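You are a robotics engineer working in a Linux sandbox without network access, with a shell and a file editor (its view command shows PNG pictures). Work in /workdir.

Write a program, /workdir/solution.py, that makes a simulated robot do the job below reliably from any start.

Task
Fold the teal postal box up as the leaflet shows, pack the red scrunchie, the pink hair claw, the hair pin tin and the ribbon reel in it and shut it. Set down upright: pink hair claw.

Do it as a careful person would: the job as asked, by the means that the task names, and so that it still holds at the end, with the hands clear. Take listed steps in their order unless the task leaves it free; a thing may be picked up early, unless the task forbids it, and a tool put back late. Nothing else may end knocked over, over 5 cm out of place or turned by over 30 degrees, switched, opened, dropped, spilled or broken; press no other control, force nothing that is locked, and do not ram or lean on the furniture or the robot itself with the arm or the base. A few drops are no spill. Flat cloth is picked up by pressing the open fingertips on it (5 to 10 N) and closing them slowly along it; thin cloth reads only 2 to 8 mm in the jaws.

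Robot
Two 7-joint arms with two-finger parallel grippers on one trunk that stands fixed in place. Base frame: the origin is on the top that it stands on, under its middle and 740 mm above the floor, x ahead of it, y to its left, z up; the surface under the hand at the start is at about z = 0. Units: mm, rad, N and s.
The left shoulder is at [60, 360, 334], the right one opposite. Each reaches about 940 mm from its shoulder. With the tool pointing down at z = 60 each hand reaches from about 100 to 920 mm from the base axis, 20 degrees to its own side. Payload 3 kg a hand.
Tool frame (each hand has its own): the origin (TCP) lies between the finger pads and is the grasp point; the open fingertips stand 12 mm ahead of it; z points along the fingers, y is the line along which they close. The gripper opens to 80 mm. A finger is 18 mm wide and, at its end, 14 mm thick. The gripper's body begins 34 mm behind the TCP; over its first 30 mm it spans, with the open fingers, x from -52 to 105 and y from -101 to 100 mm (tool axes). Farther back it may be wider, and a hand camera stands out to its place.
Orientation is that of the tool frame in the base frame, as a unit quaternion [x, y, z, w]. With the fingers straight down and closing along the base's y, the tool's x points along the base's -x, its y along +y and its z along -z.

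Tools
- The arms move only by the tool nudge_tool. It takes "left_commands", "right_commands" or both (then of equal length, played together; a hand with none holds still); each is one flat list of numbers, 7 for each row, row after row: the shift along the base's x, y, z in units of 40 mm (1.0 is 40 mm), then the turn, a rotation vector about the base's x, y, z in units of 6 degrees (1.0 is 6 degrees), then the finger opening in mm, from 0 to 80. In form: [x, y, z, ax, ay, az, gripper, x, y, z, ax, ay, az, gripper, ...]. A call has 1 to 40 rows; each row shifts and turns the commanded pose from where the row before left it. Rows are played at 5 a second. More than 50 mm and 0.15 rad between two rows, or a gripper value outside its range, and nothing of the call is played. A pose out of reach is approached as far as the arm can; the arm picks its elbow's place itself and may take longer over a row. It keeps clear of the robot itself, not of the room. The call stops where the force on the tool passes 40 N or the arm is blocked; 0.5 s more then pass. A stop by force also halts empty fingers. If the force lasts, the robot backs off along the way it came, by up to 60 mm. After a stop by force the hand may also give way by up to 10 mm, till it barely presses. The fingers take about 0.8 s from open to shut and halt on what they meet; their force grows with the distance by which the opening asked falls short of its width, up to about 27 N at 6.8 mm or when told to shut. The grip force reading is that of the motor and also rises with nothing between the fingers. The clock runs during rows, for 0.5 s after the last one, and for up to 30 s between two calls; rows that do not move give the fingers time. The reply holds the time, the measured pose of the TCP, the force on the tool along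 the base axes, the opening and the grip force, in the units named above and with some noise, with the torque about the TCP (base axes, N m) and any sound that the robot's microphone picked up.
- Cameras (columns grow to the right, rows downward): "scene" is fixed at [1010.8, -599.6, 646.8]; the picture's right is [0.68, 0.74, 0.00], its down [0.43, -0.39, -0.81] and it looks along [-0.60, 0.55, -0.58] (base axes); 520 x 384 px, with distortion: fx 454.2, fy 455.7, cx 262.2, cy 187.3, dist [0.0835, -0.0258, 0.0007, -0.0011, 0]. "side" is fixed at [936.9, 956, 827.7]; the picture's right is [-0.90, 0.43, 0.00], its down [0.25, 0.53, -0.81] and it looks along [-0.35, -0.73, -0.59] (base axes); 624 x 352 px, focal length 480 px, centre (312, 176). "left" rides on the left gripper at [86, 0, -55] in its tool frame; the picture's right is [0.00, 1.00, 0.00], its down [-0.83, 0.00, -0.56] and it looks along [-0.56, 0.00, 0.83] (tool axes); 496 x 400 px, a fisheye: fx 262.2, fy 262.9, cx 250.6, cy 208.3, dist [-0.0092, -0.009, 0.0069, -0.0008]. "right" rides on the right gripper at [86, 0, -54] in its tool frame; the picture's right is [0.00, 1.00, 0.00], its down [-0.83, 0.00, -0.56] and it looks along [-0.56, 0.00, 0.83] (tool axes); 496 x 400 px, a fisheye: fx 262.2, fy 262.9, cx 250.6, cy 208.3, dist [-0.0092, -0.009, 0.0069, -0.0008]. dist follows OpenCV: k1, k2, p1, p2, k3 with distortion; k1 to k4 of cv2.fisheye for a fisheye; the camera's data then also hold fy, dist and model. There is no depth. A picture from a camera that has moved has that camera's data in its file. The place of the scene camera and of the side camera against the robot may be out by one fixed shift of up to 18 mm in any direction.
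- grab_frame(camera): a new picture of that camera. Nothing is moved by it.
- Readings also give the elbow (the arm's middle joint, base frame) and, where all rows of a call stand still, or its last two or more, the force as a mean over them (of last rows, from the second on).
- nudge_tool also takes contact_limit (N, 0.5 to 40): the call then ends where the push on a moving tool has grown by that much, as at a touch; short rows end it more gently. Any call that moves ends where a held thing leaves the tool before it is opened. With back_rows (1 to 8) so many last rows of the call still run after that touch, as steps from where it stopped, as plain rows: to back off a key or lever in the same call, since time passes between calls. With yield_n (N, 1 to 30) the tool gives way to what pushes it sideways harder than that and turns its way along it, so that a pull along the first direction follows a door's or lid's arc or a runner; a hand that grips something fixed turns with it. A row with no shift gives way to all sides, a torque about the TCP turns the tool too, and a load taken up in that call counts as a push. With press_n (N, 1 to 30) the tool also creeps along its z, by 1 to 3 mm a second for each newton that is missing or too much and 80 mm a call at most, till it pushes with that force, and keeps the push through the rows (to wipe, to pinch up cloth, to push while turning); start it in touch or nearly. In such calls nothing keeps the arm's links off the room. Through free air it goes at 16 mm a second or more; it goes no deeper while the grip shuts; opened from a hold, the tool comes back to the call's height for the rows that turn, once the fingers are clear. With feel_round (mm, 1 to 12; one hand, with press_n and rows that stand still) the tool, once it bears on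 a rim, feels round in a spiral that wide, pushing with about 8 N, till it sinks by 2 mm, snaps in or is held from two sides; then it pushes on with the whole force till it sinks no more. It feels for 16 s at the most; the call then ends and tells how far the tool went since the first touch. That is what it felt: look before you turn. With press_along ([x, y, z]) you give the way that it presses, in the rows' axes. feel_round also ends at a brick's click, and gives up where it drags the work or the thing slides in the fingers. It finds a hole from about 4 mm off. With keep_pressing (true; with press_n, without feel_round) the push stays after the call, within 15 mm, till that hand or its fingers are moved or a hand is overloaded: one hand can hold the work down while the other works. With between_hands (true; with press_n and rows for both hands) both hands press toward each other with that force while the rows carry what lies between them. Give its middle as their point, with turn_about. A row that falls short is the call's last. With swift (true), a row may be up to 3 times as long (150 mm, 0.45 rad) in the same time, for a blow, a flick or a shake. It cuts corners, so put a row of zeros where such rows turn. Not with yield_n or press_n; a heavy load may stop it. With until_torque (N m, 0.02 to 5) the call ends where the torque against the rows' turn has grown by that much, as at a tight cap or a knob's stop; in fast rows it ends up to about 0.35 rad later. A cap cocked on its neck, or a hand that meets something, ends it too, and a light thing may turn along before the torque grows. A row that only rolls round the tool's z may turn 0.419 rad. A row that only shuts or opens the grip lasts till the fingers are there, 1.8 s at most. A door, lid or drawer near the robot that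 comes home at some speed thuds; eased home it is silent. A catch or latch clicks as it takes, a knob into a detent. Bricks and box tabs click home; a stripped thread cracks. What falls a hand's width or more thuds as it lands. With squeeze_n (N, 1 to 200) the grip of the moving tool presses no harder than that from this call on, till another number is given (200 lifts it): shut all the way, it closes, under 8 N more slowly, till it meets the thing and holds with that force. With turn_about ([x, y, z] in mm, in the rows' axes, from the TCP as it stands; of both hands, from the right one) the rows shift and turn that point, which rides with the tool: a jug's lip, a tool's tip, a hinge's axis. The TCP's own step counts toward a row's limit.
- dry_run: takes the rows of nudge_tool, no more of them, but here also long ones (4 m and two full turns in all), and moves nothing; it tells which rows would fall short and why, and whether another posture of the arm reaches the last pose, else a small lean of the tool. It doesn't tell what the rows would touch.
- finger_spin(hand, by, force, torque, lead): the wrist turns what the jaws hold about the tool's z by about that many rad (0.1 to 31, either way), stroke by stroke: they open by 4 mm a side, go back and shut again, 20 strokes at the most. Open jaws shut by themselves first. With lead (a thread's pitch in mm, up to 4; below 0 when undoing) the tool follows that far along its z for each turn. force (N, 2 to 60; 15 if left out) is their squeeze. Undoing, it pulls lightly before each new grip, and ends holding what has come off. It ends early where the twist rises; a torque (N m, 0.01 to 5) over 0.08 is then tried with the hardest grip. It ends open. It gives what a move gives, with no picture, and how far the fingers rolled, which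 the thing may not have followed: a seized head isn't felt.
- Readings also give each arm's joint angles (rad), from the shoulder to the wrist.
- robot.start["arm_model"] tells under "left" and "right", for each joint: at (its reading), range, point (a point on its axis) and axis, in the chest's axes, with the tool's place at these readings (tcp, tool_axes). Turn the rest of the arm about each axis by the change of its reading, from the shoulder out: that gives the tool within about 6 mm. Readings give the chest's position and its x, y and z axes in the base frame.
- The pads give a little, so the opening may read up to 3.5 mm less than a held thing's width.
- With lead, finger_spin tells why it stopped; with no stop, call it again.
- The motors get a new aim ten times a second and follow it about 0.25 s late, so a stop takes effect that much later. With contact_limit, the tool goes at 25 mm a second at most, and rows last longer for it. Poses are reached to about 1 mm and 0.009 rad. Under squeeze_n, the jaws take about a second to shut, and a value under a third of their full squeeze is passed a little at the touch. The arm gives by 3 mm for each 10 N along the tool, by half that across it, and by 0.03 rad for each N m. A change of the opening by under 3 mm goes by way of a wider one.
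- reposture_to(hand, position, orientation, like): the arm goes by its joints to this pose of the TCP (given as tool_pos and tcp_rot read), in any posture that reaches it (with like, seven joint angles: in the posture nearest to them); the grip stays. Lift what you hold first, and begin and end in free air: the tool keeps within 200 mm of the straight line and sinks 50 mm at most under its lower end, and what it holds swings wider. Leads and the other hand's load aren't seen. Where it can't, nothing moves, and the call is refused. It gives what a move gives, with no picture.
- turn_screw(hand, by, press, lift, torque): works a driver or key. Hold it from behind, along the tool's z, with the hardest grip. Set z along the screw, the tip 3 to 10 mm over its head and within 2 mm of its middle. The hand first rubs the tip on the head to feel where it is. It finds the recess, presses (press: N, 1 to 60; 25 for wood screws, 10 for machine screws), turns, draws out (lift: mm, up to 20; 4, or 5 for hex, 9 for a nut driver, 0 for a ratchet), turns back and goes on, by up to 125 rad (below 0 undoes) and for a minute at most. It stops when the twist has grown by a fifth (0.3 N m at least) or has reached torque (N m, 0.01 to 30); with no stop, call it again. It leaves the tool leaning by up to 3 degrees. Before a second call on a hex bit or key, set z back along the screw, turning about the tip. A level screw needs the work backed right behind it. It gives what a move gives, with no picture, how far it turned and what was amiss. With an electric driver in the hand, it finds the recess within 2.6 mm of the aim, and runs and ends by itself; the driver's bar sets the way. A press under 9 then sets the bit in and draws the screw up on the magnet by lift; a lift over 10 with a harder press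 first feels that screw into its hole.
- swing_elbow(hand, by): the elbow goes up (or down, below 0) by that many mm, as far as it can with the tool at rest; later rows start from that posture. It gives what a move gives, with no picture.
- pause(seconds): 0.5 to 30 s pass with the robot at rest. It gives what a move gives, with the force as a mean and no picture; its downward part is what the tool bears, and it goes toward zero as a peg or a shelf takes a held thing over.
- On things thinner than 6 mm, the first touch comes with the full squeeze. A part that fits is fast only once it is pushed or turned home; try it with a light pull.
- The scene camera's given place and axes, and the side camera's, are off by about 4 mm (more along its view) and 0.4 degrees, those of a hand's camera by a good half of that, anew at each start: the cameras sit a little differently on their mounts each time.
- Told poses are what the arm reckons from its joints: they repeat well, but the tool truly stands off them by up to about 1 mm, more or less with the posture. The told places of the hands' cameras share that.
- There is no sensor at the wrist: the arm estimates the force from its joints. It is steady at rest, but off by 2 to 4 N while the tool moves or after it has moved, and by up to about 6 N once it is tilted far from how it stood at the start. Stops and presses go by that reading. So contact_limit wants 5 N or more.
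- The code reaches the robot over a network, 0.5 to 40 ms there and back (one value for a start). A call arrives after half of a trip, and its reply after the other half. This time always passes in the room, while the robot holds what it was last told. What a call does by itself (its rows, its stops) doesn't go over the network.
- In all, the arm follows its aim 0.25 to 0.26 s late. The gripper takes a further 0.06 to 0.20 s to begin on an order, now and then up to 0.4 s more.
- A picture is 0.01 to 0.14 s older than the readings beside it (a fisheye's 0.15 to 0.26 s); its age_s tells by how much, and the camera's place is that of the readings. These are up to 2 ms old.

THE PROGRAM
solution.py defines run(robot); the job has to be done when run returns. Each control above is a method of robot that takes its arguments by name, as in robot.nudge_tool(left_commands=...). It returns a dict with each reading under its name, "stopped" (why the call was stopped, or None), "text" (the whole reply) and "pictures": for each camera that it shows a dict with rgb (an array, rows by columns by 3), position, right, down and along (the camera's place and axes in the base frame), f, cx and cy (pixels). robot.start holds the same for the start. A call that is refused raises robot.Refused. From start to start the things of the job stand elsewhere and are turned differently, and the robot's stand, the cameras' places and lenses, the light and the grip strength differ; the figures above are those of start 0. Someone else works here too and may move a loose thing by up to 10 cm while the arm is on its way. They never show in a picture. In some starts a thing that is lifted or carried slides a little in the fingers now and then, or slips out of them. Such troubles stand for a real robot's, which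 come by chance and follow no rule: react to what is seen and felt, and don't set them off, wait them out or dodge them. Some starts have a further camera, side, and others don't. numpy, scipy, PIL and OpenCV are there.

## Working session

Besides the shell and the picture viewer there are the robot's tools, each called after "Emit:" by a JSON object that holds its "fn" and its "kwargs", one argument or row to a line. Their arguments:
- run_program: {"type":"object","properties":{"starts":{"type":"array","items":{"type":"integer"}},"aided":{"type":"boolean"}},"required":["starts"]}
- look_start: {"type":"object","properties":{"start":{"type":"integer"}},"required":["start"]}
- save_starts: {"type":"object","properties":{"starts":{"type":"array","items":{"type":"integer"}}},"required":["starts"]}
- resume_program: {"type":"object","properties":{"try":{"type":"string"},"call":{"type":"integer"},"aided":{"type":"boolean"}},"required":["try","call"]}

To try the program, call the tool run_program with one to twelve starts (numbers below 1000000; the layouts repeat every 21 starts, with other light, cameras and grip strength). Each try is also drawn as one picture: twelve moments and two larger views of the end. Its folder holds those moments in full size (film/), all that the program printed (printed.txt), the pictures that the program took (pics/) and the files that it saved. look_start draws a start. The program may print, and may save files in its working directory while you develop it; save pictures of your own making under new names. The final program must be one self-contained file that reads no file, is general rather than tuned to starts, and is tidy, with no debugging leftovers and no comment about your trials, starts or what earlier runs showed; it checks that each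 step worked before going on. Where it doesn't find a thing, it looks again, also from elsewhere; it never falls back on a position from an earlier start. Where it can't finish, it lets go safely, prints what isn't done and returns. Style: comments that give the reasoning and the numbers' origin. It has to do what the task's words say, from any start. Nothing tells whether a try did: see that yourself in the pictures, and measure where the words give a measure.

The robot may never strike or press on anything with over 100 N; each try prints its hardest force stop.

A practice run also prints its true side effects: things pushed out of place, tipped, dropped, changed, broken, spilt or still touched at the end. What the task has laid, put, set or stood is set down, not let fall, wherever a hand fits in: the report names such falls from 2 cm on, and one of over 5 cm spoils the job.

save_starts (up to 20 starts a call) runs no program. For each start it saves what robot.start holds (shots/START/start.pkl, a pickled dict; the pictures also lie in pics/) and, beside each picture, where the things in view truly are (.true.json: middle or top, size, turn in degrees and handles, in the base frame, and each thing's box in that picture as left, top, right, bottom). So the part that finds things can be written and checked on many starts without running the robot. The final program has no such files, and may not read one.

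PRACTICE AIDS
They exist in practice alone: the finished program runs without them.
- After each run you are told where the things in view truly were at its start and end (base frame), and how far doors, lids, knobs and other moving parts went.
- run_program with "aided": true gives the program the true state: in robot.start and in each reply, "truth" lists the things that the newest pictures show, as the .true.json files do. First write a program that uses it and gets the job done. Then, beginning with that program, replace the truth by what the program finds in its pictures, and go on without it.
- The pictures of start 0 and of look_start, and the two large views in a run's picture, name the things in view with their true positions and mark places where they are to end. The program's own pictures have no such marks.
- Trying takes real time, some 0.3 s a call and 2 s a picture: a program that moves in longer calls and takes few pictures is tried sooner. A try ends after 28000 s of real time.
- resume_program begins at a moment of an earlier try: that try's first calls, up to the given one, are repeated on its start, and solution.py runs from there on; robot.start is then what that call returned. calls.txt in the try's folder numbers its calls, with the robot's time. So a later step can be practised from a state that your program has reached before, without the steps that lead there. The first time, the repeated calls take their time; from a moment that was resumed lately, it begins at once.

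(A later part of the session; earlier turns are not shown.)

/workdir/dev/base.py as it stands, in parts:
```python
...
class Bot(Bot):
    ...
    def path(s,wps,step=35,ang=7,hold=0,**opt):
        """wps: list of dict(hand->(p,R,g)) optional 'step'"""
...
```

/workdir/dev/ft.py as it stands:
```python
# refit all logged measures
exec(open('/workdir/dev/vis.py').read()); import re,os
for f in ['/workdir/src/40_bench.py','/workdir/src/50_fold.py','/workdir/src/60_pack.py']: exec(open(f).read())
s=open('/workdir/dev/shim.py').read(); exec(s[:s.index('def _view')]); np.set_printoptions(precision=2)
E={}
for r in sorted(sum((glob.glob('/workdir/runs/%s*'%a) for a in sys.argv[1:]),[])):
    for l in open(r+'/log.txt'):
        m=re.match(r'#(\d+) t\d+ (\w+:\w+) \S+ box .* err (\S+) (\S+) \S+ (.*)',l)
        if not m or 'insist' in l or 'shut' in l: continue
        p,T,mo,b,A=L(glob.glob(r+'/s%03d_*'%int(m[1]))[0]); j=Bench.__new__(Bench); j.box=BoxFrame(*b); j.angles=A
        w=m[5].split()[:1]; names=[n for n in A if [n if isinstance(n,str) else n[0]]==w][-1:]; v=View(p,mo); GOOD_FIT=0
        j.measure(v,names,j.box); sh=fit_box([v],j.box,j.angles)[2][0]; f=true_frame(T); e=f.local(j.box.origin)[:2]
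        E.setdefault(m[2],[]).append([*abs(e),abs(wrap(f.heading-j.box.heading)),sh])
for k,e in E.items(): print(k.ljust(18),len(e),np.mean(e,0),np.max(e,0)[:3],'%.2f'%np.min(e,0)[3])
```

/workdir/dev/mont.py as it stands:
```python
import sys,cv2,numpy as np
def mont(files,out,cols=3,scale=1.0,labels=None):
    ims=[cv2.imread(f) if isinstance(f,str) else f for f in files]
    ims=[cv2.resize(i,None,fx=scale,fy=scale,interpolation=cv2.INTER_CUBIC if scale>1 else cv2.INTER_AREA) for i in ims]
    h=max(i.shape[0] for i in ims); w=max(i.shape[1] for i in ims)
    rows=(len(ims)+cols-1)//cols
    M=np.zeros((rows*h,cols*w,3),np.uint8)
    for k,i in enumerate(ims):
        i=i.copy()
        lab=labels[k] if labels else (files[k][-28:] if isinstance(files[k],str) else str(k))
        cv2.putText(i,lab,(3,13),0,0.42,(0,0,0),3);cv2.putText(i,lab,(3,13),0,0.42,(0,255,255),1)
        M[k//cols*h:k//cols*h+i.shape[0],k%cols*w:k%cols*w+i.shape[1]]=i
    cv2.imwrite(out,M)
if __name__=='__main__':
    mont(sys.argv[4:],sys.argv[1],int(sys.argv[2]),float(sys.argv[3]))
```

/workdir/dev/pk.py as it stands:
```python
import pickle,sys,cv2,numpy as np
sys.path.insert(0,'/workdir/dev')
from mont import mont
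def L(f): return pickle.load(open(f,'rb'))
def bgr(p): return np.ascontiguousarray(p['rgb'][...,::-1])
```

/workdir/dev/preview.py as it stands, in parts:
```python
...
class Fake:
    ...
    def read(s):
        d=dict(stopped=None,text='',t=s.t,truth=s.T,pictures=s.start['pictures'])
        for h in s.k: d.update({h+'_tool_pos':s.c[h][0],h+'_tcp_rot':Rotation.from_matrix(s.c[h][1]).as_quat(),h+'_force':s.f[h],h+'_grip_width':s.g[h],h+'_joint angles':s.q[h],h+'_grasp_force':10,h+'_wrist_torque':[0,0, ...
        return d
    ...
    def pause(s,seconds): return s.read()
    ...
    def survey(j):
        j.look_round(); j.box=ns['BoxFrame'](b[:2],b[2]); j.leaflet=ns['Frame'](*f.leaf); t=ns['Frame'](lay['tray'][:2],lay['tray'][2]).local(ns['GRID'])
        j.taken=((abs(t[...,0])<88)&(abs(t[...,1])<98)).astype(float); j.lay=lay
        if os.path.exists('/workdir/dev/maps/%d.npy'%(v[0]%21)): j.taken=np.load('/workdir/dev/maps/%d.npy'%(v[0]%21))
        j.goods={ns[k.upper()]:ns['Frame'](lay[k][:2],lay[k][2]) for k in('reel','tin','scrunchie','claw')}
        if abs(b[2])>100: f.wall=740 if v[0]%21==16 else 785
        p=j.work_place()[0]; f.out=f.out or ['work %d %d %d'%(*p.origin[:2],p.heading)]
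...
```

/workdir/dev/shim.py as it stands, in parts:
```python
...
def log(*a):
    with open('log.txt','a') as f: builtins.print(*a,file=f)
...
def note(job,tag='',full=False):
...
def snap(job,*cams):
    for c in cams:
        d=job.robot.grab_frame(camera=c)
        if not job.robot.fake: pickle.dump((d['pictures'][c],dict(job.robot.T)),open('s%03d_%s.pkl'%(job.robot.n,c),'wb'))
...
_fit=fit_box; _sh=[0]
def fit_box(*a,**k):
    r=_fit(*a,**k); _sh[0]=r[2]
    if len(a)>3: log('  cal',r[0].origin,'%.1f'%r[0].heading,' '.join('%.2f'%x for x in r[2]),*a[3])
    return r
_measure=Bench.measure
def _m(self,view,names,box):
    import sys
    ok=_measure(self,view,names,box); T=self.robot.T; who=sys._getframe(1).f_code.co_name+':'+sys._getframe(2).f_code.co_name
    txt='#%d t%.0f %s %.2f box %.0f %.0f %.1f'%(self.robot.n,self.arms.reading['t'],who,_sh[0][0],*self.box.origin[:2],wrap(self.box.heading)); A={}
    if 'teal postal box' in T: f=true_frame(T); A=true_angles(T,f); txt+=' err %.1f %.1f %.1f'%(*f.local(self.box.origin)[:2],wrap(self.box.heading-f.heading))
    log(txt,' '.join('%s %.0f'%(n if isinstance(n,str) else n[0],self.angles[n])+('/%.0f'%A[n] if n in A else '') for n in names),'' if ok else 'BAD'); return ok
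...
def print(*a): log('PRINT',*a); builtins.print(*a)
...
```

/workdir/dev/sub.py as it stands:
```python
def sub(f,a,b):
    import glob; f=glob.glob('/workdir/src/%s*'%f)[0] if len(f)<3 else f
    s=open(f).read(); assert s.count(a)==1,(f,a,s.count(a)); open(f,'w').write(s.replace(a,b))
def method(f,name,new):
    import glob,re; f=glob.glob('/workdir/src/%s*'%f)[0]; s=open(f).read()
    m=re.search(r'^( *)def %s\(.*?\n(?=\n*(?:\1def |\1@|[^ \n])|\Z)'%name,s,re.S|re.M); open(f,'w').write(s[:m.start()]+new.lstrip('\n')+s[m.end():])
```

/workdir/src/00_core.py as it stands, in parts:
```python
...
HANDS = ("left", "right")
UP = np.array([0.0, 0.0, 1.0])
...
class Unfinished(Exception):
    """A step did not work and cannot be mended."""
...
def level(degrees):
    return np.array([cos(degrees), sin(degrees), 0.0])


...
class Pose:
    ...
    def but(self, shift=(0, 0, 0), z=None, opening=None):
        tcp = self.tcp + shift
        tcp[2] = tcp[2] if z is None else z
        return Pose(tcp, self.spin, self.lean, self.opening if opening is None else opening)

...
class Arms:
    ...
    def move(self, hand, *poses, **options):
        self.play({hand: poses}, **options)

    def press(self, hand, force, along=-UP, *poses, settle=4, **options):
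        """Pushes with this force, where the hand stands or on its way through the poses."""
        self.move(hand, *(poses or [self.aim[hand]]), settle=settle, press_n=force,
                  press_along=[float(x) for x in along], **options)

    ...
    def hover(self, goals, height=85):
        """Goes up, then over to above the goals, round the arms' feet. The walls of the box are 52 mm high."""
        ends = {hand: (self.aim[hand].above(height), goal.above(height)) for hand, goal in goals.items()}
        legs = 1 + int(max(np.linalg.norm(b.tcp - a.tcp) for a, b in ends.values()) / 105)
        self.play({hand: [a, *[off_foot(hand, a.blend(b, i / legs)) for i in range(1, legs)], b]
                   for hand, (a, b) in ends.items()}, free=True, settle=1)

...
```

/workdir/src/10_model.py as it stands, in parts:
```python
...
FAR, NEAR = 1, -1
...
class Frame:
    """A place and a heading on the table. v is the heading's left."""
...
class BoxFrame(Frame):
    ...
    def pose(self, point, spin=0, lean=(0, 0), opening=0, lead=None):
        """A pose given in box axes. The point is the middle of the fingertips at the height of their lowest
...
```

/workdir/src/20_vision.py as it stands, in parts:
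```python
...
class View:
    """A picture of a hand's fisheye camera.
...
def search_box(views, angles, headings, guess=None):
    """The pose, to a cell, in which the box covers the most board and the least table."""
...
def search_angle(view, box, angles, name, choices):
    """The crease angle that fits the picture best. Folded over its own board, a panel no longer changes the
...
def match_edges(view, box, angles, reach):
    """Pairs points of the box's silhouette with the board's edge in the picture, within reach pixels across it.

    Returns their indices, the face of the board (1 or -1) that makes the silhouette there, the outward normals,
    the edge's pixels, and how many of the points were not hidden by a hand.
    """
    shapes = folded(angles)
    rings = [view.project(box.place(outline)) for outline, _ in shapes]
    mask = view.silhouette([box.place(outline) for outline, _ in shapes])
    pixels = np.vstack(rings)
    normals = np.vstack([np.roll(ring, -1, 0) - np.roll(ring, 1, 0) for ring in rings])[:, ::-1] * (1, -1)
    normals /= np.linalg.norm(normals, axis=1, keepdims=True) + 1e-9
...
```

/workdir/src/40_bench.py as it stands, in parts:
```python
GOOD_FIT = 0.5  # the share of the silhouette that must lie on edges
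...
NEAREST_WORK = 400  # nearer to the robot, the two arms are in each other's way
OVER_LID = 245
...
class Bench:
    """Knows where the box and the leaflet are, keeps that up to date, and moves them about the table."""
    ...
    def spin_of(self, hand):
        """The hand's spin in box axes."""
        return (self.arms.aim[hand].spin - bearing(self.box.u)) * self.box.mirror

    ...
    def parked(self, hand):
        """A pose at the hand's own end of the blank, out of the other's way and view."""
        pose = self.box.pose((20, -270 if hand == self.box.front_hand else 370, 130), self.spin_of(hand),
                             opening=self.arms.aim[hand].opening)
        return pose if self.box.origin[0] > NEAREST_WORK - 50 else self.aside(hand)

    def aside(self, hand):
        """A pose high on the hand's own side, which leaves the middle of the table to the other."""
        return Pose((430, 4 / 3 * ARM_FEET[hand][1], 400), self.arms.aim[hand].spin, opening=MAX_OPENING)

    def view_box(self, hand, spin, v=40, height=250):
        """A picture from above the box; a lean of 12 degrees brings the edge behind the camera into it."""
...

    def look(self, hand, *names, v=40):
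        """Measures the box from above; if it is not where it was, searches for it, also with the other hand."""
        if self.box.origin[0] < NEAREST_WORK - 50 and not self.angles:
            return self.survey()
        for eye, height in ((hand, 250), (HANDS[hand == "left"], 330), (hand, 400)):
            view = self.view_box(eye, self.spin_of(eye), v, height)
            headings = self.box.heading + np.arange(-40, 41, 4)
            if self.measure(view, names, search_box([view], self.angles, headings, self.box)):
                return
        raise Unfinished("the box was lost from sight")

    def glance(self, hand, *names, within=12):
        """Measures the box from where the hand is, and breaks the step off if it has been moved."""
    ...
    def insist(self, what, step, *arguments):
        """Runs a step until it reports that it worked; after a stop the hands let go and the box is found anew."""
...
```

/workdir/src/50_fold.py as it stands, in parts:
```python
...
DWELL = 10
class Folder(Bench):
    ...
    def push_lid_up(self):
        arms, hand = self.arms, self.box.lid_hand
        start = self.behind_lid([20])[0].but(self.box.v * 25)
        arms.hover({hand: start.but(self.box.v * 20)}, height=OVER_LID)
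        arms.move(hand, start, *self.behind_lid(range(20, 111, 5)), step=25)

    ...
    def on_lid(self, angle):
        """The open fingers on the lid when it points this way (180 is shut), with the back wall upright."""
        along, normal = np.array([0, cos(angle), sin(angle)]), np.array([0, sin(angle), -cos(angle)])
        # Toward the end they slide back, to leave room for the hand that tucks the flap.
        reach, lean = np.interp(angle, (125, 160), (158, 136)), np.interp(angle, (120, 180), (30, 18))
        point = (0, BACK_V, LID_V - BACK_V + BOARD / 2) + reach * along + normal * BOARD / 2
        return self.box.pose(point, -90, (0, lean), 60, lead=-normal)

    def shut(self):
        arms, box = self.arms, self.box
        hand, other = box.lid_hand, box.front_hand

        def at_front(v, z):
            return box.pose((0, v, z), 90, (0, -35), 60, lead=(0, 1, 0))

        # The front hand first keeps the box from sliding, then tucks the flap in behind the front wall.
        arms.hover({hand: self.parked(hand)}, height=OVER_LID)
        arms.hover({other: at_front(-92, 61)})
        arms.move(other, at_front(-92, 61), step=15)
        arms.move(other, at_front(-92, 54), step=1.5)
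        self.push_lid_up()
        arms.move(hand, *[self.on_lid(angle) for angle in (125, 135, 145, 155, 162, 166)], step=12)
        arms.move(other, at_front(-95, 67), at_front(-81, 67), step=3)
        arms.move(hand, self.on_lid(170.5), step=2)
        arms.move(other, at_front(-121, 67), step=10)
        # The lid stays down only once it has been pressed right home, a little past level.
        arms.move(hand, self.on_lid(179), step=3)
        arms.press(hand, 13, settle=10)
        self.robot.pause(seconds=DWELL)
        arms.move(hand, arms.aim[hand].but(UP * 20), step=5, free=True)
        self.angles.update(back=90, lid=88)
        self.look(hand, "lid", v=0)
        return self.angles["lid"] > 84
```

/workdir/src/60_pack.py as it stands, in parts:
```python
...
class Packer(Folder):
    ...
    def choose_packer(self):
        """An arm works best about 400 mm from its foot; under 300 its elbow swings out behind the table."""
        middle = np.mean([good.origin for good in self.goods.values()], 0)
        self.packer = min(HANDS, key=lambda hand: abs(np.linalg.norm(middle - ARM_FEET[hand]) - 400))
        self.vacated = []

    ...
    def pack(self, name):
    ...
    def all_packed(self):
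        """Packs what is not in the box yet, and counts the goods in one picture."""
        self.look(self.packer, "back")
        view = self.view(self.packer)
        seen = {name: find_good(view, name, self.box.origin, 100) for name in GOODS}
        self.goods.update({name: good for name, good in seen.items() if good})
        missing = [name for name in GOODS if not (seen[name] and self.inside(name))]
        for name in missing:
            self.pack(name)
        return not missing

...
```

```bash
cd /workdir && cat runs/064_start4/log.txt | cut -c1-200; tail -8 runs/074_start3/log.txt | cut -c1-200; cat runs/063*/log.txt | tail -12 | cut -c1-200
```

```text
#2 t499 lid free box 547 -17 4.1 LS90 RS89 FW90 WT89 IW92 BW38 LID15 LW88 RW94 FL95 |F -30 -94 28.5 f -1 2 1 g9 |K -0 270 124.4 f -0 -2 1 g60
#3 t501 F left box 547 -17 4.1  |F -30 -94 80.0 f -2 1 1 g30 |K -0 270 124.5 f 1 -2 -0 g60
#6 t507 stop box 547 -17 4.1  |F 0 -99 50.1 f -1 4 7 g60 |K -0 270 124.6 f -1 -1 -0 g60
#7 t511 upright box 547 -17 4.1 BW89 LID27 |F 0 -99 50.0 f -0 3 7 g60 |K 1 35 192.4 f -0 -1 1 g60
#8 t514 close box 547 -17 4.1 BW90 LID75 |F 0 -100 49.8 f -0 1 8 g60 |K 1 -48 91.0 f -0 2 1 g60
#9 t517 tuck box 547 -17 4.1  |F 1 -95 61.1 f -2 -13 -3 g60 |K 3 -44 91.1 f -1 13 4 g60
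#10 t519 in box 548 -18 4.1 LID76 |F 1 -96 56.5 f 1 -19 -19 g60 |K 3 -45 87.2 f -4 21 20 g60
#11 t520 F off box 546 -22 4.1 LID80 FL96 |F 1 -123 62.0 f -1 3 -1 g60 |K 1 -46 79.0 f -0 -1 2 g60
#12 t521 close 174 box 546 -23 4.0 LID84 |F 1 -123 61.7 f -1 3 1 g60 |K 2 -47 69.6 f 0 -1 -1 g60
#13 t522 close 177 box 546 -23 4.0 LID87 |F 2 -123 61.7 f -1 3 0 g60 |K 1 -48 61.1 f -1 -1 0 g60
#14 t524 close 179 box 546 -23 4.1 LID89 |F 1 -123 61.2 f -2 3 0 g60 |K 1 -48 55.8 f -1 -1 -0 g60
#15 t525 pressed box 547 -23 4.1 LID92 FL97 |F 0 -122 61.6 f -1 3 1 g60 |K 1 -48 47.9 f -2 2 11 g60
#18 t537 up box 546 -23 4.0 BW89 LID91 |F 1 -122 61.4 f -1 3 -1 g60 |K 2 -47 62.0 f 0 -2 1 g60
#19 t540 up box 546 -23 4.0  |F 1 -122 61.4 f -1 2 -0 g60 |K 1 2 211.5 f -0 -0 -2 g60
#20 t540 end box 546 -23 4.0 LS90 RS89 FW89 WT88 IW91 BW89 LID91 LW88 RW94 FL97 |F 1 -122 61.4 f -1 2 -0 g60 |K 1 2 211.5 f -0 -0 -2 g60
#439 t851 pink hair claw [ 515.6 -339.8] moved 51 err [-0.4  1.2] z 19.0 tilt 0 7
  TXT 440 every row is in reach
#442 t854 pink hair claw [ 514.1 -340.6] moved 2 err [-1.9  0.4] z 19.0 tilt 0 4
  TXT 443 every row is in reach
#451 t867 pink hair claw [516.6 -47. ] moved 1 err [-1.4  2. ] z 18.0 tilt 0 1
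#453 t869 look:run 0.84 box 558 -7 -2.5 err 0.1 6.7 -0.2 back 39/39 
True
#468 t909 end box 558 -12 -2.9 LS89 RS89 LFE90 RFE90 LBE89 RBE89 FW90 WT76 IW102 BW89 LID84 LW96 RW95 FL102 |F 1 -123 61.5 f 0 1 0 g60 |K -0 -41 71.9 f 0 -0 2 g60
#3 t501 F left box 547 -17 4.1  |F -30 -94 80.4 f -2 1 0 g30 |K -0 270 124.5 f 1 -2 0 g60
#6 t507 stop box 547 -17 4.1  |F -0 -99 50.4 f -1 4 7 g60 |K -0 270 124.6 f -1 -1 0 g60
#7 t511 upright box 547 -17 4.1 BW89 LID27 |F -0 -99 50.2 f -1 3 6 g60 |K -0 34 192.4 f 0 -1 1 g60
#8 t512 close 130 box 547 -17 4.1 BW90 LID38 |F -0 -99 50.1 f -1 1 7 g60 |K 0 10 168.1 f -1 -1 0 g60
#9 t514 close 145 box 547 -17 4.1 LID54 |F -0 -99 50.0 f -1 1 6 g60 |K 1 -18 139.5 f -0 -1 0 g60
#10 t515 close 160 box 547 -17 4.1 LID69 |F -0 -99 50.0 f -1 2 6 g60 |K 0 -37 105.4 f -0 -1 2 g60
#11 t516 close 166 box 547 -17 4.1 LID76 |F -0 -99 50.0 f -2 1 7 g60 |K 0 -42 89.1 f -1 -1 -0 g60
#12 t517 close 170 box 547 -18 4.1 LID77 |F 0 -100 50.1 f -1 0 5 g60 |K 1 -43 86.0 f -5 7 13 g60
#13 t518 pressed box 547 -18 4.1 LID78 FL96 |F 0 -100 49.9 f -2 -2 4 g60 |K 1 -45 84.0 f -2 3 8 g60
#16 t530 up box 547 -17 4.1 LID73 |F -0 -99 50.2 f -0 0 5 g60 |K 0 -44 100.3 f 1 -1 -0 g60
#17 t533 up box 547 -17 4.1 BW47 LID45 |F -0 -99 50.1 f 0 0 4 g60 |K 0 5 249.9 f 1 -1 -0 g60
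#18 t533 end box 547 -17 4.1 LS90 RS89 FW89 WT88 IW91 BW47 LID45 LW88 RW94 FL96 |F -0 -99 50.1 f 0 0 4 g60 |K 0 5 249.9 f 1 -1 -0 g60
```

```bash
cd /workdir && python3 - <<'E'
import sys; sys.path.insert(0,'dev')
from sub import *
method('40','measure','''
    def measure(self, view, names, *guesses):
        """Fits the box from these first guesses, with a search for the named creases, and keeps the best good fit."""
        fits = []
        for box in guesses:
            angles = dict(self.angles)
            if names:
                box = fit_box([view], box, angles, loose=names)[0]
            for name in names:
                angles[name] = search_angle(view, box, angles, name, range(0, 121, 4))
            fits.append(fit_box([view], box, angles))
        box, angles, (share,) = max(fits, key=lambda fit: fit[2])
        if share > GOOD_FIT:
            self.box, self.angles = box, angles
        return share > GOOD_FIT
''')
method('40','look','''
    def look(self, hand, *names, v=40):
        """Measures the box from above, wherever it is by now; if need be from higher up and with the other hand."""
        if self.box.origin[0] < NEAREST_WORK - 50 and not self.angles:
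            return self.survey()
        for eye, height in ((hand, 250), (hand, 400), (HANDS[hand == "left"], 330)):
            view = self.view_box(eye, self.spin_of(eye), v, height)
            headings = self.box.heading + np.arange(-40, 41, 4)
            if self.measure(view, names, self.box, search_box([view], self.angles, headings, self.box)):
                return view if eye == hand else self.view_box(hand, self.spin_of(hand), v)
        raise Unfinished("the box was lost from sight")
''')
sub('60','''        self.look(self.packer, "back")
        view = self.view(self.packer)
''','''        view = self.look(self.packer, "back")
''')
sub('60','''        for name in missing:
            self.pack(name)
''','''        other = HANDS[self.packer == "left"]
        for name in missing:
            self.arms.hover({other: self.aside(other)})
            self.pack(name)
''')
method('50','shut','''
    def shut(self):
        arms, box = self.arms, self.box
        hand, other = box.lid_hand, box.front_hand

        def at_front(v, z):
            return box.pose((0, v, z), 90, (0, -35), 60, lead=(0, 1, 0))

        # The front hand first keeps the box from sliding, then tucks the flap in behind the front wall.
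        arms.hover({each: self.parked(each) for each in HANDS}, OVER_LID)
        arms.hover({other: at_front(-112, 50)})
        arms.move(other, at_front(-112, 50), at_front(-99, 44), step=12)
        self.push_lid_up()
        self.angles.update(back=52, lid=57)  # as they spring back unless the flap holds them
        arms.move(hand, *[self.on_lid(angle) for angle in (125, 135, 145, 155, 162, 166)], step=12)
        arms.move(other, at_front(-110, 50), at_front(-110, 66), at_front(-81, 66), step=4)
        arms.move(hand, self.on_lid(170.5), step=2)
        arms.move(other, at_front(-121, 66), step=10)
        # The lid stays down only once it has been pressed right home, a little past level.
        arms.move(hand, self.on_lid(179), step=3)
        arms.press(hand, 13, settle=10)
        self.robot.pause(seconds=DWELL)
        arms.move(hand, arms.aim[hand].but(UP * 20), step=5, free=True)
        return self.is_shut()

    def is_shut(self):
        hand, shut = self.box.lid_hand, {**self.angles, "back": 90, "lid": 89}
        if search_angle(self.view_box(hand, -90, v=0), self.box, shut, "lid", range(0, 91, 3)) > 45:
            self.angles = shut
        self.look(hand, "lid", v=0)
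        return self.angles["back"] + self.angles["lid"] > 174
''')
sub('20','the face of the board (1 or -1) that makes the silhouette there, the outward normals,','the face of the board (1 or -1) that the camera sees there, the outward normals,')
s=open('dev/shim.py').read()
s=s.replace("def _m(self,view,names,box):","def _m(self,view,names,*box):").replace("ok=_measure(self,view,names,box)","_sh[0]=[0]; ok=_measure(self,view,names,*box)").replace("r=_fit(*a,**k); _sh[0]=r[2]\n    if len(a)>3: log('  cal',r[0].origin,'%.1f'%r[0].heading,","r=_fit(*a,**k); _sh[0]=r[2] if len(a)>3 else _sh[0] if k else max(_sh[0],r[2])\n    if len(a)>3: log('  cal',r[0].origin,'%.1f'%r[0].heading,")
open('dev/shim.py','w').write(s)
E
grep -n "measure" dev/ft.py dev/preview.py; python3 - <<'E'
import sys,glob; sys.path.insert(0,'/workdir/dev')
from pk import *
for f in sorted(glob.glob('/workdir/runs/078_start2/s0[0-3]*.pkl')):
    T=L(f)[1]; print(f[-16:], [(k,np.round(v['centre']),v.get('yaw')) for k,v in T.items() if 'leaf' in k])
print({k:np.round(v['centre']).tolist() for k,v in T.items() if 'centre' in v})
E
```

```text
dev/ft.py:1:# refit all logged measures
dev/ft.py:12:        j.measure(v,names,j.box); sh=fit_box([v],j.box,j.angles)[2][0]; f=true_frame(T); e=f.local(j.box.origin)[:2]
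dev/preview.py:64:    B.survey=survey; B.measure=lambda *a:True; ns['search_box']=lambda *a:None; ns['fit_box']=lambda V,b,A,*m:(b,A,[1])
t2/s002_left.pkl [('box leaflet', array([470., -99., 133.]), -98.0)]
2/s003_right.pkl [('box leaflet', array([470., -99., 133.]), -98.0)]
t2/s005_left.pkl [('box leaflet', array([470., -99., 133.]), -98.0)]
2/s006_right.pkl [('box leaflet', array([470., -99., 133.]), -98.0)]
t2/s014_left.pkl [('box leaflet', array([497., 501., 133.]), 0.0)]
2/s015_right.pkl [('box leaflet', array([497., 501., 133.]), 0.0)]
t2/s017_left.pkl [('box leaflet', array([497., 501., 133.]), 0.0)]
2/s018_right.pkl [('box leaflet', array([497., 501., 133.]), 0.0)]
t2/s025_left.pkl [('box leaflet', array([497., 501., 133.]), 0.0)]
2/s026_right.pkl [('box leaflet', array([497., 501., 133.]), 0.0)]
t2/s028_left.pkl [('box leaflet', array([497., 501., 133.]), 0.0)]
2/s029_right.pkl [('box leaflet', array([497., 501., 133.]), 0.0)]
t2/s036_left.pkl [('box leaflet', array([497., 501., 133.]), 0.0)]
2/s038_right.pkl [('box leaflet', array([497., 501., 133.]), 0.0)]
{'teal postal box': [482.0, -48.0, 2.0], 'red scrunchie': [102.0, 140.0, 14.0], 'pink hair claw': [93.0, 221.0, 19.0], 'hair pin tin': [182.0, 232.0, 14.0], 'ribbon reel': [192.0, 150.0, 15.0], 'box leaflet': [497.0, 501.0, 133.0], 'left front ear': [595.0, 78.0, 2.0], 'left side': [598.0, -45.0, 2.0], 'left back ear': [601.0, -166.0, 2.0], 'back wall': [485.0, -169.0, 2.0], 'front wall': [479.0, 74.0, 2.0], 'wall top': [478.0, 102.0, 2.0], 'inner wall': [478.0, 129.0, 2.0], 'right side': [366.0, -50.0, 2.0], 'left lid wing': [594.0, -286.0, 2.0], 'lid': [488.0, -285.0, 2.0], 'right back ear': [369.0, -171.0, 2.0], 'right lid wing': [382.0, -291.0, 2.0], 'lid flap': [490.0, -396.0, 2.0], 'right front ear': [363.0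, 72.0, 2.0]}
```

```bash
cd /workdir && cat dev/pk.py; cat > tmp/tk.py <<'E'
import sys,glob,zlib,base64; sys.path.insert(0,'/workdir/dev')
from pk import *
src=''.join(open(f).read() for f in sorted(glob.glob('/workdir/src/[0-8]*.py'))); exec(src)
run=sys.argv[1]; F=[glob.glob('/workdir/runs/%s*/s%03d_*.pkl'%(run,int(n)))[0] for n in sys.argv[2:]]
views=[View(L(f)[0],L(f)[2]) for f in F]
b=Bench.__new__(Bench); b.mounts={'left':np.zeros(6),'right':np.zeros(6)}; b.goods=None; b.look_round=lambda s:views; b.survey()
print("    import zlib,base64; job.taken=np.frombuffer(zlib.decompress(base64.b64decode(%r)),np.uint8).reshape(%s).astype(float)"%(base64.b64encode(zlib.compress(b.taken.astype(np.uint8).tobytes(),9)),b.taken.shape))
print("    job.leaflet=Frame(%s,%.2f); job.goods={%s}; job.choose_packer()"%(b.leaflet.origin.round(1).tolist(),b.leaflet.heading,','.join('%r:Frame(%s,0)'%(k,v.origin.round().tolist()) for k,v in b.goods.items())))
E
python3 tmp/tk.py 078_start2 25 26 28 29 > tmp/tk2; tail -1 tmp/tk2; (python3 dev/state 078_start2 256; cat tmp/tk2; cat <<'E'
    job.robot.strict=False; home=Frame((470,-99),-98)
    for s in (('flap',job.fold_flap),('back',job.raise_back),('shut',job.shut),('clear',job.clear_place,home),('leaf',job.carry_leaflet,home)):
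        job.insist(*s); snap(job,'scene'); note(job,s[0],True)
E
) | sh dev/mk
```

```text
import pickle,sys,cv2,numpy as np
sys.path.insert(0,'/workdir/dev')
from mont import mont
def L(f): return pickle.load(open(f,'rb'))
def bgr(p): return np.ascontiguousarray(p['rgb'][...,::-1])
    job.leaflet=Frame([499.3, 503.2, 0.0],-1.41); job.goods={'ribbon reel':Frame([190.0, 151.0, 0.0],0),'hair pin tin':Frame([179.0, 234.0, 0.0],0),'red scrunchie':Frame([98.0, 141.0, 0.0],0),'pink hair claw':Frame([85.0, 225.0, 0.0],0)}; job.choose_packer()
```

Emit:
{"fn": "resume_program", "kwargs": {
  "try": "078_start2",
  "call": 256,
  "aided": true
}}

```text
start 2: the program crashed; ended at 847 s after 96 calls; force stops 0; side effects: none; picture: runs/079_start2/film.png
truly, at the start (base frame, mm): teal postal box middle [70.0, -178.0, 2.0], turned 177.0 degrees; red scrunchie middle [102.0, 140.0, 14.0], its own corners [[78.0, 154.0, 14.0], [85.0, 118.0, 13.0], [128.0, 125.0, 13.0], [123.0, 159.0, 14.0]], 71% lying open; teal postal box inside top [70.0, -179.0, 3.0], turned 177.0 degrees; pink hair claw middle [93.0, 221.0, 19.0], turned -83.0 degrees; hair pin tin middle [182.0, 232.0, 14.0], turned -83.0 degrees; ribbon reel middle [192.0, 150.0, 15.0], turned -83.0 degrees; box leaflet middle [470.0, -99.0, 133.0], turned -98.0 degrees
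truly, at the end (base frame, mm): teal postal box middle [492.0, 20.0, 2.0], turned 180.0 degrees; red scrunchie middle [102.0, 140.0, 14.0], its own corners [[78.0, 154.0, 14.0], [85.0, 118.0, 13.0], [128.0, 125.0, 13.0], [123.0, 159.0, 14.0]], 71% lying open; teal postal box inside top [492.0, 18.0, 3.0], turned 180.0 degrees; pink hair claw middle [93.0, 221.0, 19.0], turned -83.0 degrees; hair pin tin middle [182.0, 232.0, 14.0], turned -83.0 degrees; ribbon reel middle [192.0, 150.0, 15.0], turned -83.0 degrees; teal postal box lid middle [492.0, 13.0, 47.0], turned to 94.1 degrees (shut 90.0, open 0.0); teal postal box wall top middle [493.0, 113.0, 51.0], turned to 85.2 degrees (shut 90.0, open 0.0); teal postal box left lid wing middle [577.0, 15.0, 28.0], turned to 96.0 degrees (shut 90.0, open 0.0); teal postal box right lid wing middle [408.0, 16.0, 28.0], turned to 98.3 degrees (shut 90.0, open 0.0); teal postal box inner wall middle [493.0, 109.0, 27.0], turned to 93.9 degrees (shut 90.0, open 0.0); teal postal box lid flap middle [493.0, 105.0, 24.0], turned to 85.8 degrees (shut 90.0, open 0.0); teal postal box left side middle [584.0, 19.0, 26.0], turned to 89.6 degrees (shut 90.0, open 0.0); teal postal box front wall middle [493.0, 116.0, 26.0], turned to 89.4 degrees (shut 90.0, open 0.0); teal postal box right side middle [401.0, 20.0, 26.0], turned to 89.6 degrees (shut 90.0, open 0.0); teal postal box back wall middle [492.0, -78.0, 26.0], turned to 88.0 degrees (shut 90.0, open 0.0)
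truly, parts that move: teal postal box left front ear turns from 90 (shut) to 0 (open) degrees: -0 at the start, -14.7 to 147.4 on the way, 89.6 at the end; teal postal box left side turns from 90 (shut) to 0 (open) degrees: 0 at the start, -0.1 to 141.6 on the way, 89.6 at the end; teal postal box left back ear turns from 90 (shut) to 0 (open) degrees: 0 at the start, -14.7 to 149.3 on the way, 89.1 at the end; teal postal box back wall turns from 90 (shut) to 0 (open) degrees: -0 at the start, -0.8 to 88 on the way, 88 at the end; teal postal box front wall turns from 90 (shut) to 0 (open) degrees: -0 at the start, -0.5 to 90.6 on the way, 89.4 at the end; teal postal box wall top turns from 90 (shut) to 0 (open) degrees: -0 at the start, -0.3 to 89 on the way, 85.2 at the end; teal postal box inner wall turns from 90 (shut) to 0 (open) degrees: 0 at the start, 0 to 111.2 on the way, 93.9 at the end; teal postal box right side turns from 90 (shut) to 0 (open) degrees: -0 at the start, -0 to 138.9 on the way, 89.6 at the end
Traceback (most recent call last):
  File "solution.py", line 1542, in run
    job.insist(*s); snap(job,'scene'); note(job,s[0],True)
    ~~~~~~~~~~^^^^
  File "solution.py", line 776, in insist
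    raise Unfinished(f"{what} did not work")
<run_path>.Unfinished: shut did not work
```

```bash
cd /workdir && sh dev/log - 60
```

```text
== 079_start2
#4 t586 glance:fold_flap 0.87 box 488 29 179.9 err -1.0 -0.3 0.0 flap 0/0 
#16 t603 glance:fold_over 0.81 box 490 28 -179.8 err 0.6 0.3 -0.1 flap 22/19 
  elbow 25 right [-1.  -0.7  1.4] [-0.1 -0.1  0.5 -0.2] 2.3s
#26 t633 look:fold_flap 0.91 box 490 30 -179.8 err -0.3 -2.0 0.1 flap 76/79 
#27 t633 flap box 490 28 0.1 LS89 RS89 LFE90 RFE90 LBE85 RBE86 FW89 WT88 IW92 BW0 LID0 LW96 RW98 FL79 |F 20 -269 129.3 f 0 1 -1 g80 |K -0 200 251.0 f 0 1 0 g80
#41 t696 look:raise_back 0.71 box 489 32 179.7 err -1.1 -1.8 -0.8 back 35/40 
#42 t696 back box 490 30 0.6 LS89 RS89 LFE90 RFE90 LBE89 RBE89 FW89 WT86 IW93 BW40 LID15 LW96 RW98 FL80 |F -0 40 252.0 f 1 1 -1 g80 |K 17 369 245.3 f -0 -0 1 g60
#59 t744 look:is_shut 0.57 box 493 24 179.9 err 1.0 4.5 0.2 lid 81/94 
#76 t792 look:is_shut 0.46 box 493 24 179.9 err -0.1 0.5 0.2 lid 89/94 BAD
#78 t795 look:is_shut 0.62 box 494 20 179.7 err 1.7 4.6 -0.1 lid 80/94 
  elbow 93 right [ 2.8 -0.7 -1.8] [ 0.6  0.2  0.2 -0.2] 4.4s
#96 t847 look:is_shut 0.52 box 492 16 179.8 err -0.1 3.7 0.1 lid 81/94 
```

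```bash
cd /workdir && cat dev/show.py; ls runs/079_start2/*.pkl; python3 dev/show.py 079 2 2 's0[57][98]*'
```

```text
import sys,glob; sys.path.insert(0,'/workdir/dev')
from pk import *; import cv2,numpy as np
# show.py [run] scale cols pattern... (pkl snaps or film frames)
a=sys.argv[1:]; run=sorted(glob.glob('/workdir/runs/%s*'%('' if a[0]=='-' else a[0])))[-1]; sc=float(a[1]); cols=int(a[2]); ims=[]
for p in a[3:]:
    crop=None
    if ':' in p: p,c=p.split(':'); crop=[int(x) for x in c.split(',')]
    for f in sorted(glob.glob(f'{run}/{p}')):
        im=np.ascontiguousarray(L(f)[0]['rgb'][:,:,::-1]) if f.endswith('pkl') else cv2.imread(f)
        if crop: im=im[crop[1]:crop[3],crop[0]:crop[2]]
        im=cv2.resize(im,None,fx=sc,fy=sc,interpolation=cv2.INTER_CUBIC if sc>1 else cv2.INTER_AREA); cv2.putText(im,f.split('/')[-1][:-4],(3,12),0,0.45,(0,255,255),1); ims.append(im)
h=max(i.shape[0] for i in ims); w=max(i.shape[1] for i in ims); out=np.zeros((h*-(-len(ims)//cols),w*min(cols,len(ims)),3),np.uint8)
for k,i in enumerate(ims): out[k//cols*h:k//cols*h+i.shape[0],k%cols*w:k%cols*w+i.shape[1]]=i
cv2.imwrite('/workdir/tmp/a.png',out); print(out.shape)
runs/079_start2/hist.pkl
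runs/079_start2/s004_right.pkl
runs/079_start2/s016_right.pkl
runs/079_start2/s026_right.pkl
runs/079_start2/s027_scene.pkl
runs/079_start2/s041_left.pkl
runs/079_start2/s042_scene.pkl
runs/079_start2/s057_right.pkl
runs/079_start2/s059_right.pkl
runs/079_start2/s074_right.pkl
runs/079_start2/s076_right.pkl
runs/079_start2/s078_right.pkl
runs/079_start2/s094_right.pkl
runs/079_start2/s096_right.pkl
(800, 1984, 3)
```

View /workdir/tmp/a.png

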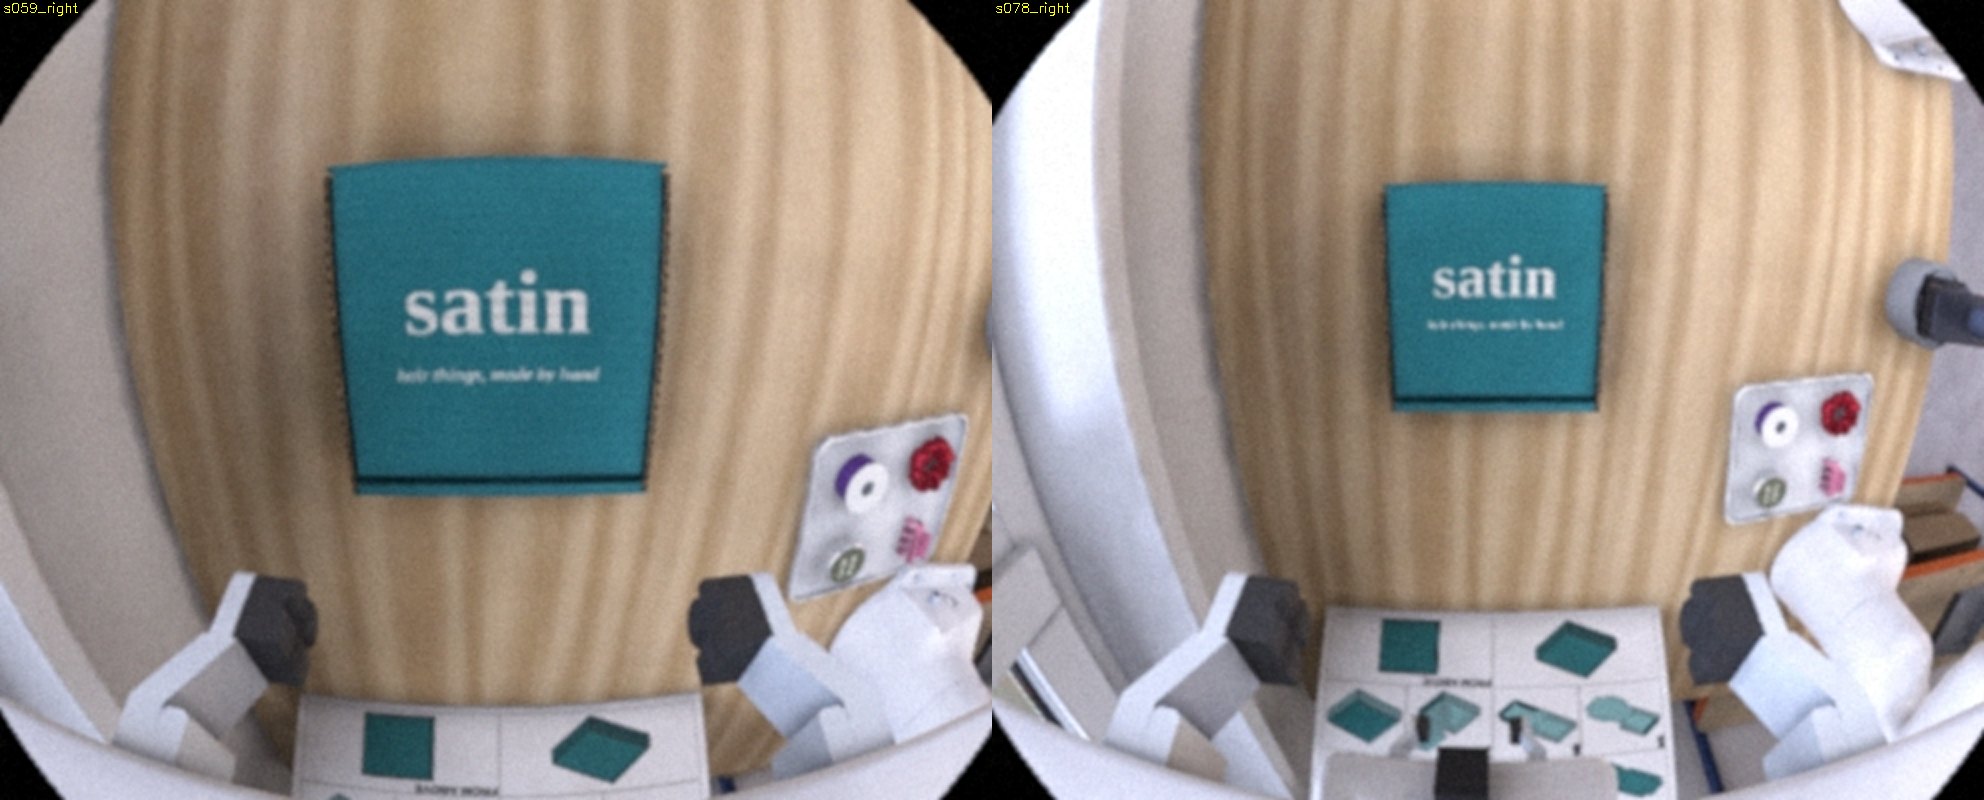

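```bash
cd /workdir && python3 - <<'E'
import sys; sys.path.insert(0,'dev')
from sub import *
method('50','is_shut','''
    def is_shut(self):
        """Seen from behind the box, a lid that stands open by 3 degrees hides the table beyond the front wall."""
        hand = self.box.lid_hand
        # Beside the shut lid, the sides show only their brown cut edges, as if they leant in by 2 degrees.
        shut = {**self.angles, "back": 90, "lid": 90, ("side", FAR): 92, ("side", NEAR): 92}
        behind = self.view_box(hand, -90, v=300)
        if search_angle(behind, self.box, shut, "lid", range(0, 91, 2)) > 45:
            self.angles = shut
        self.look(hand, v=0)
        return search_angle(behind, self.box, shut, "lid", range(0, 91, 2)) > 85
''')
sub('60','self.look(hand, "lid", v=0)','self.look(hand, v=0)')
s=open('dev/shim.py').read()
s+='''_sa=search_angle
def search_angle(v,b,A,name,ch):
    r=_sa(v,b,A,name,ch)
    if name=='lid': log('  lid search',r)
    return r
'''
open('dev/shim.py','w').write(s)
E
sed -n 296,300p runs/079_start2/calls.txt; (python3 dev/state 079_start2 41 | sed "s/'back': 52.0, 'lid': 57.0/'back': 40.0, 'lid': 15.0/"; cat tmp/tk2; cat <<'E'
    job.robot.strict=False; home=Frame((470,-99),-98)
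    for s in (('shut',job.shut),('clear',job.clear_place,home),('leaf',job.carry_leaflet,home)):
        job.insist(*s); snap(job,'scene'); note(job,s[0],True)
E
) > tmp/b2; python3 dev/state 079_start2 45
```

```text
296 695.9 s nudge_tool
297 695.9 s grab_frame
298 696.5 s grab_frame
299 699.3 s nudge_tool
300 703.2 s nudge_tool
    job.mounts['left'][:]=[-0.302, 0.486, -0.416, -0.078, 0.068, 0.028]
    job.mounts['right'][:]=[-1.603, -3.249, 0.041, 0.048, 0.063, 0.052]
    job.box=BoxFrame([489.1, 31.81, 0.0],179.73); job.angles={('side', 1): 90.0, ('side', -1): 90.0, ('ear', 1, -1): 90.0, ('ear', -1, -1): 90.0, ('ear', 1, 1): 84.0, ('ear', -1, 1): 83.5, 'front': 90.0, 'rim': 90.0, 'inner': 90.0, ('wing', -1): 98.5, ('wing', 1): 96.7, 'flap': 75.6, 'back': 52.0, 'lid': 57.0}; box=job.box; F,K=box.front_hand,box.lid_handTraceback (most recent call last):
  File "/workdir/dev/state", line 7, in <module>
    _,_,_,b,A=L(f)[:5]; print("    job.box=BoxFrame(%s,%.2f); job.angles=%s; box=job.box; F,K=box.front_hand,box.lid_hand"%(b[0].round(2).tolist(),b[1],{k:round(float(v),1) for k,v in A.items()}))
    ^^^^^^^^^
ValueError: not enough values to unpack (expected 5, got 2)
```

```bash
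cd /workdir && sed -i "s#F=sorted(glob.glob('/workdir/runs/%s\*/s\[0-9\]\*.pkl'%sys.argv\[1\]))#F=sorted(glob.glob('/workdir/runs/%s*/s[0-9]*t.pkl'%sys.argv[1]))#" dev/state && (python3 dev/state 079_start2 41 | sed "s/'back': 52.0, 'lid': 57.0/'back': 40.0, 'lid': 15.0/"; cat tmp/tk2; cat <<'E'
    job.robot.strict=False; home=Frame((470,-99),-98)
    for s in (('shut',job.shut),('clear',job.clear_place,home),('leaf',job.carry_leaflet,home)):
        job.insist(*s); snap(job,'scene'); note(job,s[0],True)
E
) | sh dev/mk
```

```text
(no output)
```

Emit:
{"fn": "resume_program", "kwargs": {
  "try": "079_start2",
  "call": 298,
  "aided": true
}}

```text
start 2: the program ran to its end; ended at 798 s after 41 calls; force stops 0; side effects: none; picture: runs/080_start2/film.png
truly, at the start (base frame, mm): teal postal box middle [70.0, -178.0, 2.0], turned 177.0 degrees; red scrunchie middle [102.0, 140.0, 14.0], its own corners [[78.0, 154.0, 14.0], [85.0, 118.0, 13.0], [128.0, 125.0, 13.0], [123.0, 159.0, 14.0]], 71% lying open; teal postal box inside top [70.0, -179.0, 3.0], turned 177.0 degrees; pink hair claw middle [93.0, 221.0, 19.0], turned -83.0 degrees; hair pin tin middle [182.0, 232.0, 14.0], turned -83.0 degrees; ribbon reel middle [192.0, 150.0, 15.0], turned -83.0 degrees; box leaflet middle [470.0, -99.0, 133.0], turned -98.0 degrees
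truly, at the end (base frame, mm): teal postal box middle [269.0, -6.0, 2.0], turned 95.0 degrees; red scrunchie middle [102.0, 140.0, 14.0], its own corners [[78.0, 154.0, 14.0], [85.0, 118.0, 13.0], [128.0, 125.0, 13.0], [123.0, 159.0, 14.0]], 71% lying open; teal postal box inside top [267.0, -6.0, 3.0], turned 95.0 degrees; pink hair claw middle [93.0, 221.0, 19.0], turned -83.0 degrees; hair pin tin middle [182.0, 232.0, 14.0], turned -83.0 degrees; ribbon reel middle [192.0, 150.0, 15.0], turned -83.0 degrees; box leaflet middle [472.0, -96.0, 133.0], turned -98.0 degrees
truly, parts that move: teal postal box wall top turns from 90 (shut) to 0 (open) degrees: 87.5 at the start, 85.7 to 87.5 on the way, 85.7 at the end; teal postal box front wall turns from 90 (shut) to 0 (open) degrees: 89.4 at the start, 89.4 to 89.5 on the way, 89.4 at the end; teal postal box inner wall turns from 90 (shut) to 0 (open) degrees: 91.6 at the start, 91.6 to 93.6 on the way, 93.5 at the end; teal postal box left front ear turns from 90 (shut) to 0 (open) degrees: 89.6 at the start, 89.6 to 89.6 on the way, 89.6 at the end; teal postal box right back ear turns from 90 (shut) to 0 (open) degrees: 85.7 at the start, 85.7 to 90.3 on the way, 90.3 at the end; teal postal box left back ear turns from 90 (shut) to 0 (open) degrees: 84.7 at the start, 84.7 to 89.5 on the way, 89.4 at the end; teal postal box back wall turns from 90 (shut) to 0 (open) degrees: -0.1 at the start, -0.1 to 90.6 on the way, 87.3 at the end; teal postal box right lid wing turns from 90 (shut) to 0 (open) degrees: 98.4 at the start, 98.3 to 98.4 on the way, 98.3 at the end
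```

```bash
cd /workdir && sh dev/log - 60
```

```text
== 080_start2
  lid search 90.0
#17 t747 look:is_shut 0.56 box 491 29 179.6 err -0.8 -1.0 0.1  
  lid search 90.0
#18 t747 shut box 492 28 -0.5 LS90 RS90 LFE90 LBE90 RBE90 FW89 WT86 IW93 BW89 LID93 LW96 RW98 FL87 |F 16 -274 244.9 f 0 -0 0 g60 |K -2 -5 252.4 f 2 0 0 g80
  elbow 26 left [-1.8  0.3  2.2] [-0.1 -0.2  0.4 -0.1] 3.8s
#27 t769 look:clear_place 0.60 box 489 260 179.6 err 0.4 -2.4 0.3  
#28 t769 clear box 489 258 -0.7 LS90 RS90 LFE90 LBE89 RBE90 FW89 WT86 IW94 BW87 LID91 LW96 RW98 FL88 |F 1 7 249.2 f 1 1 -2 g80 |K 23 377 245.1 f 0 0 -0 g80
#41 t798 leaf box 269 -6 -84.7 LS90 RS90 LFE90 LBE89 RBE90 FW89 WT86 IW94 BW87 LID91 LW96 RW98 FL88 |F -208 -272 417.1 f 3 -0 -2 g80 |K 242 -230 415.3 f -0 -1 -1 g80
```

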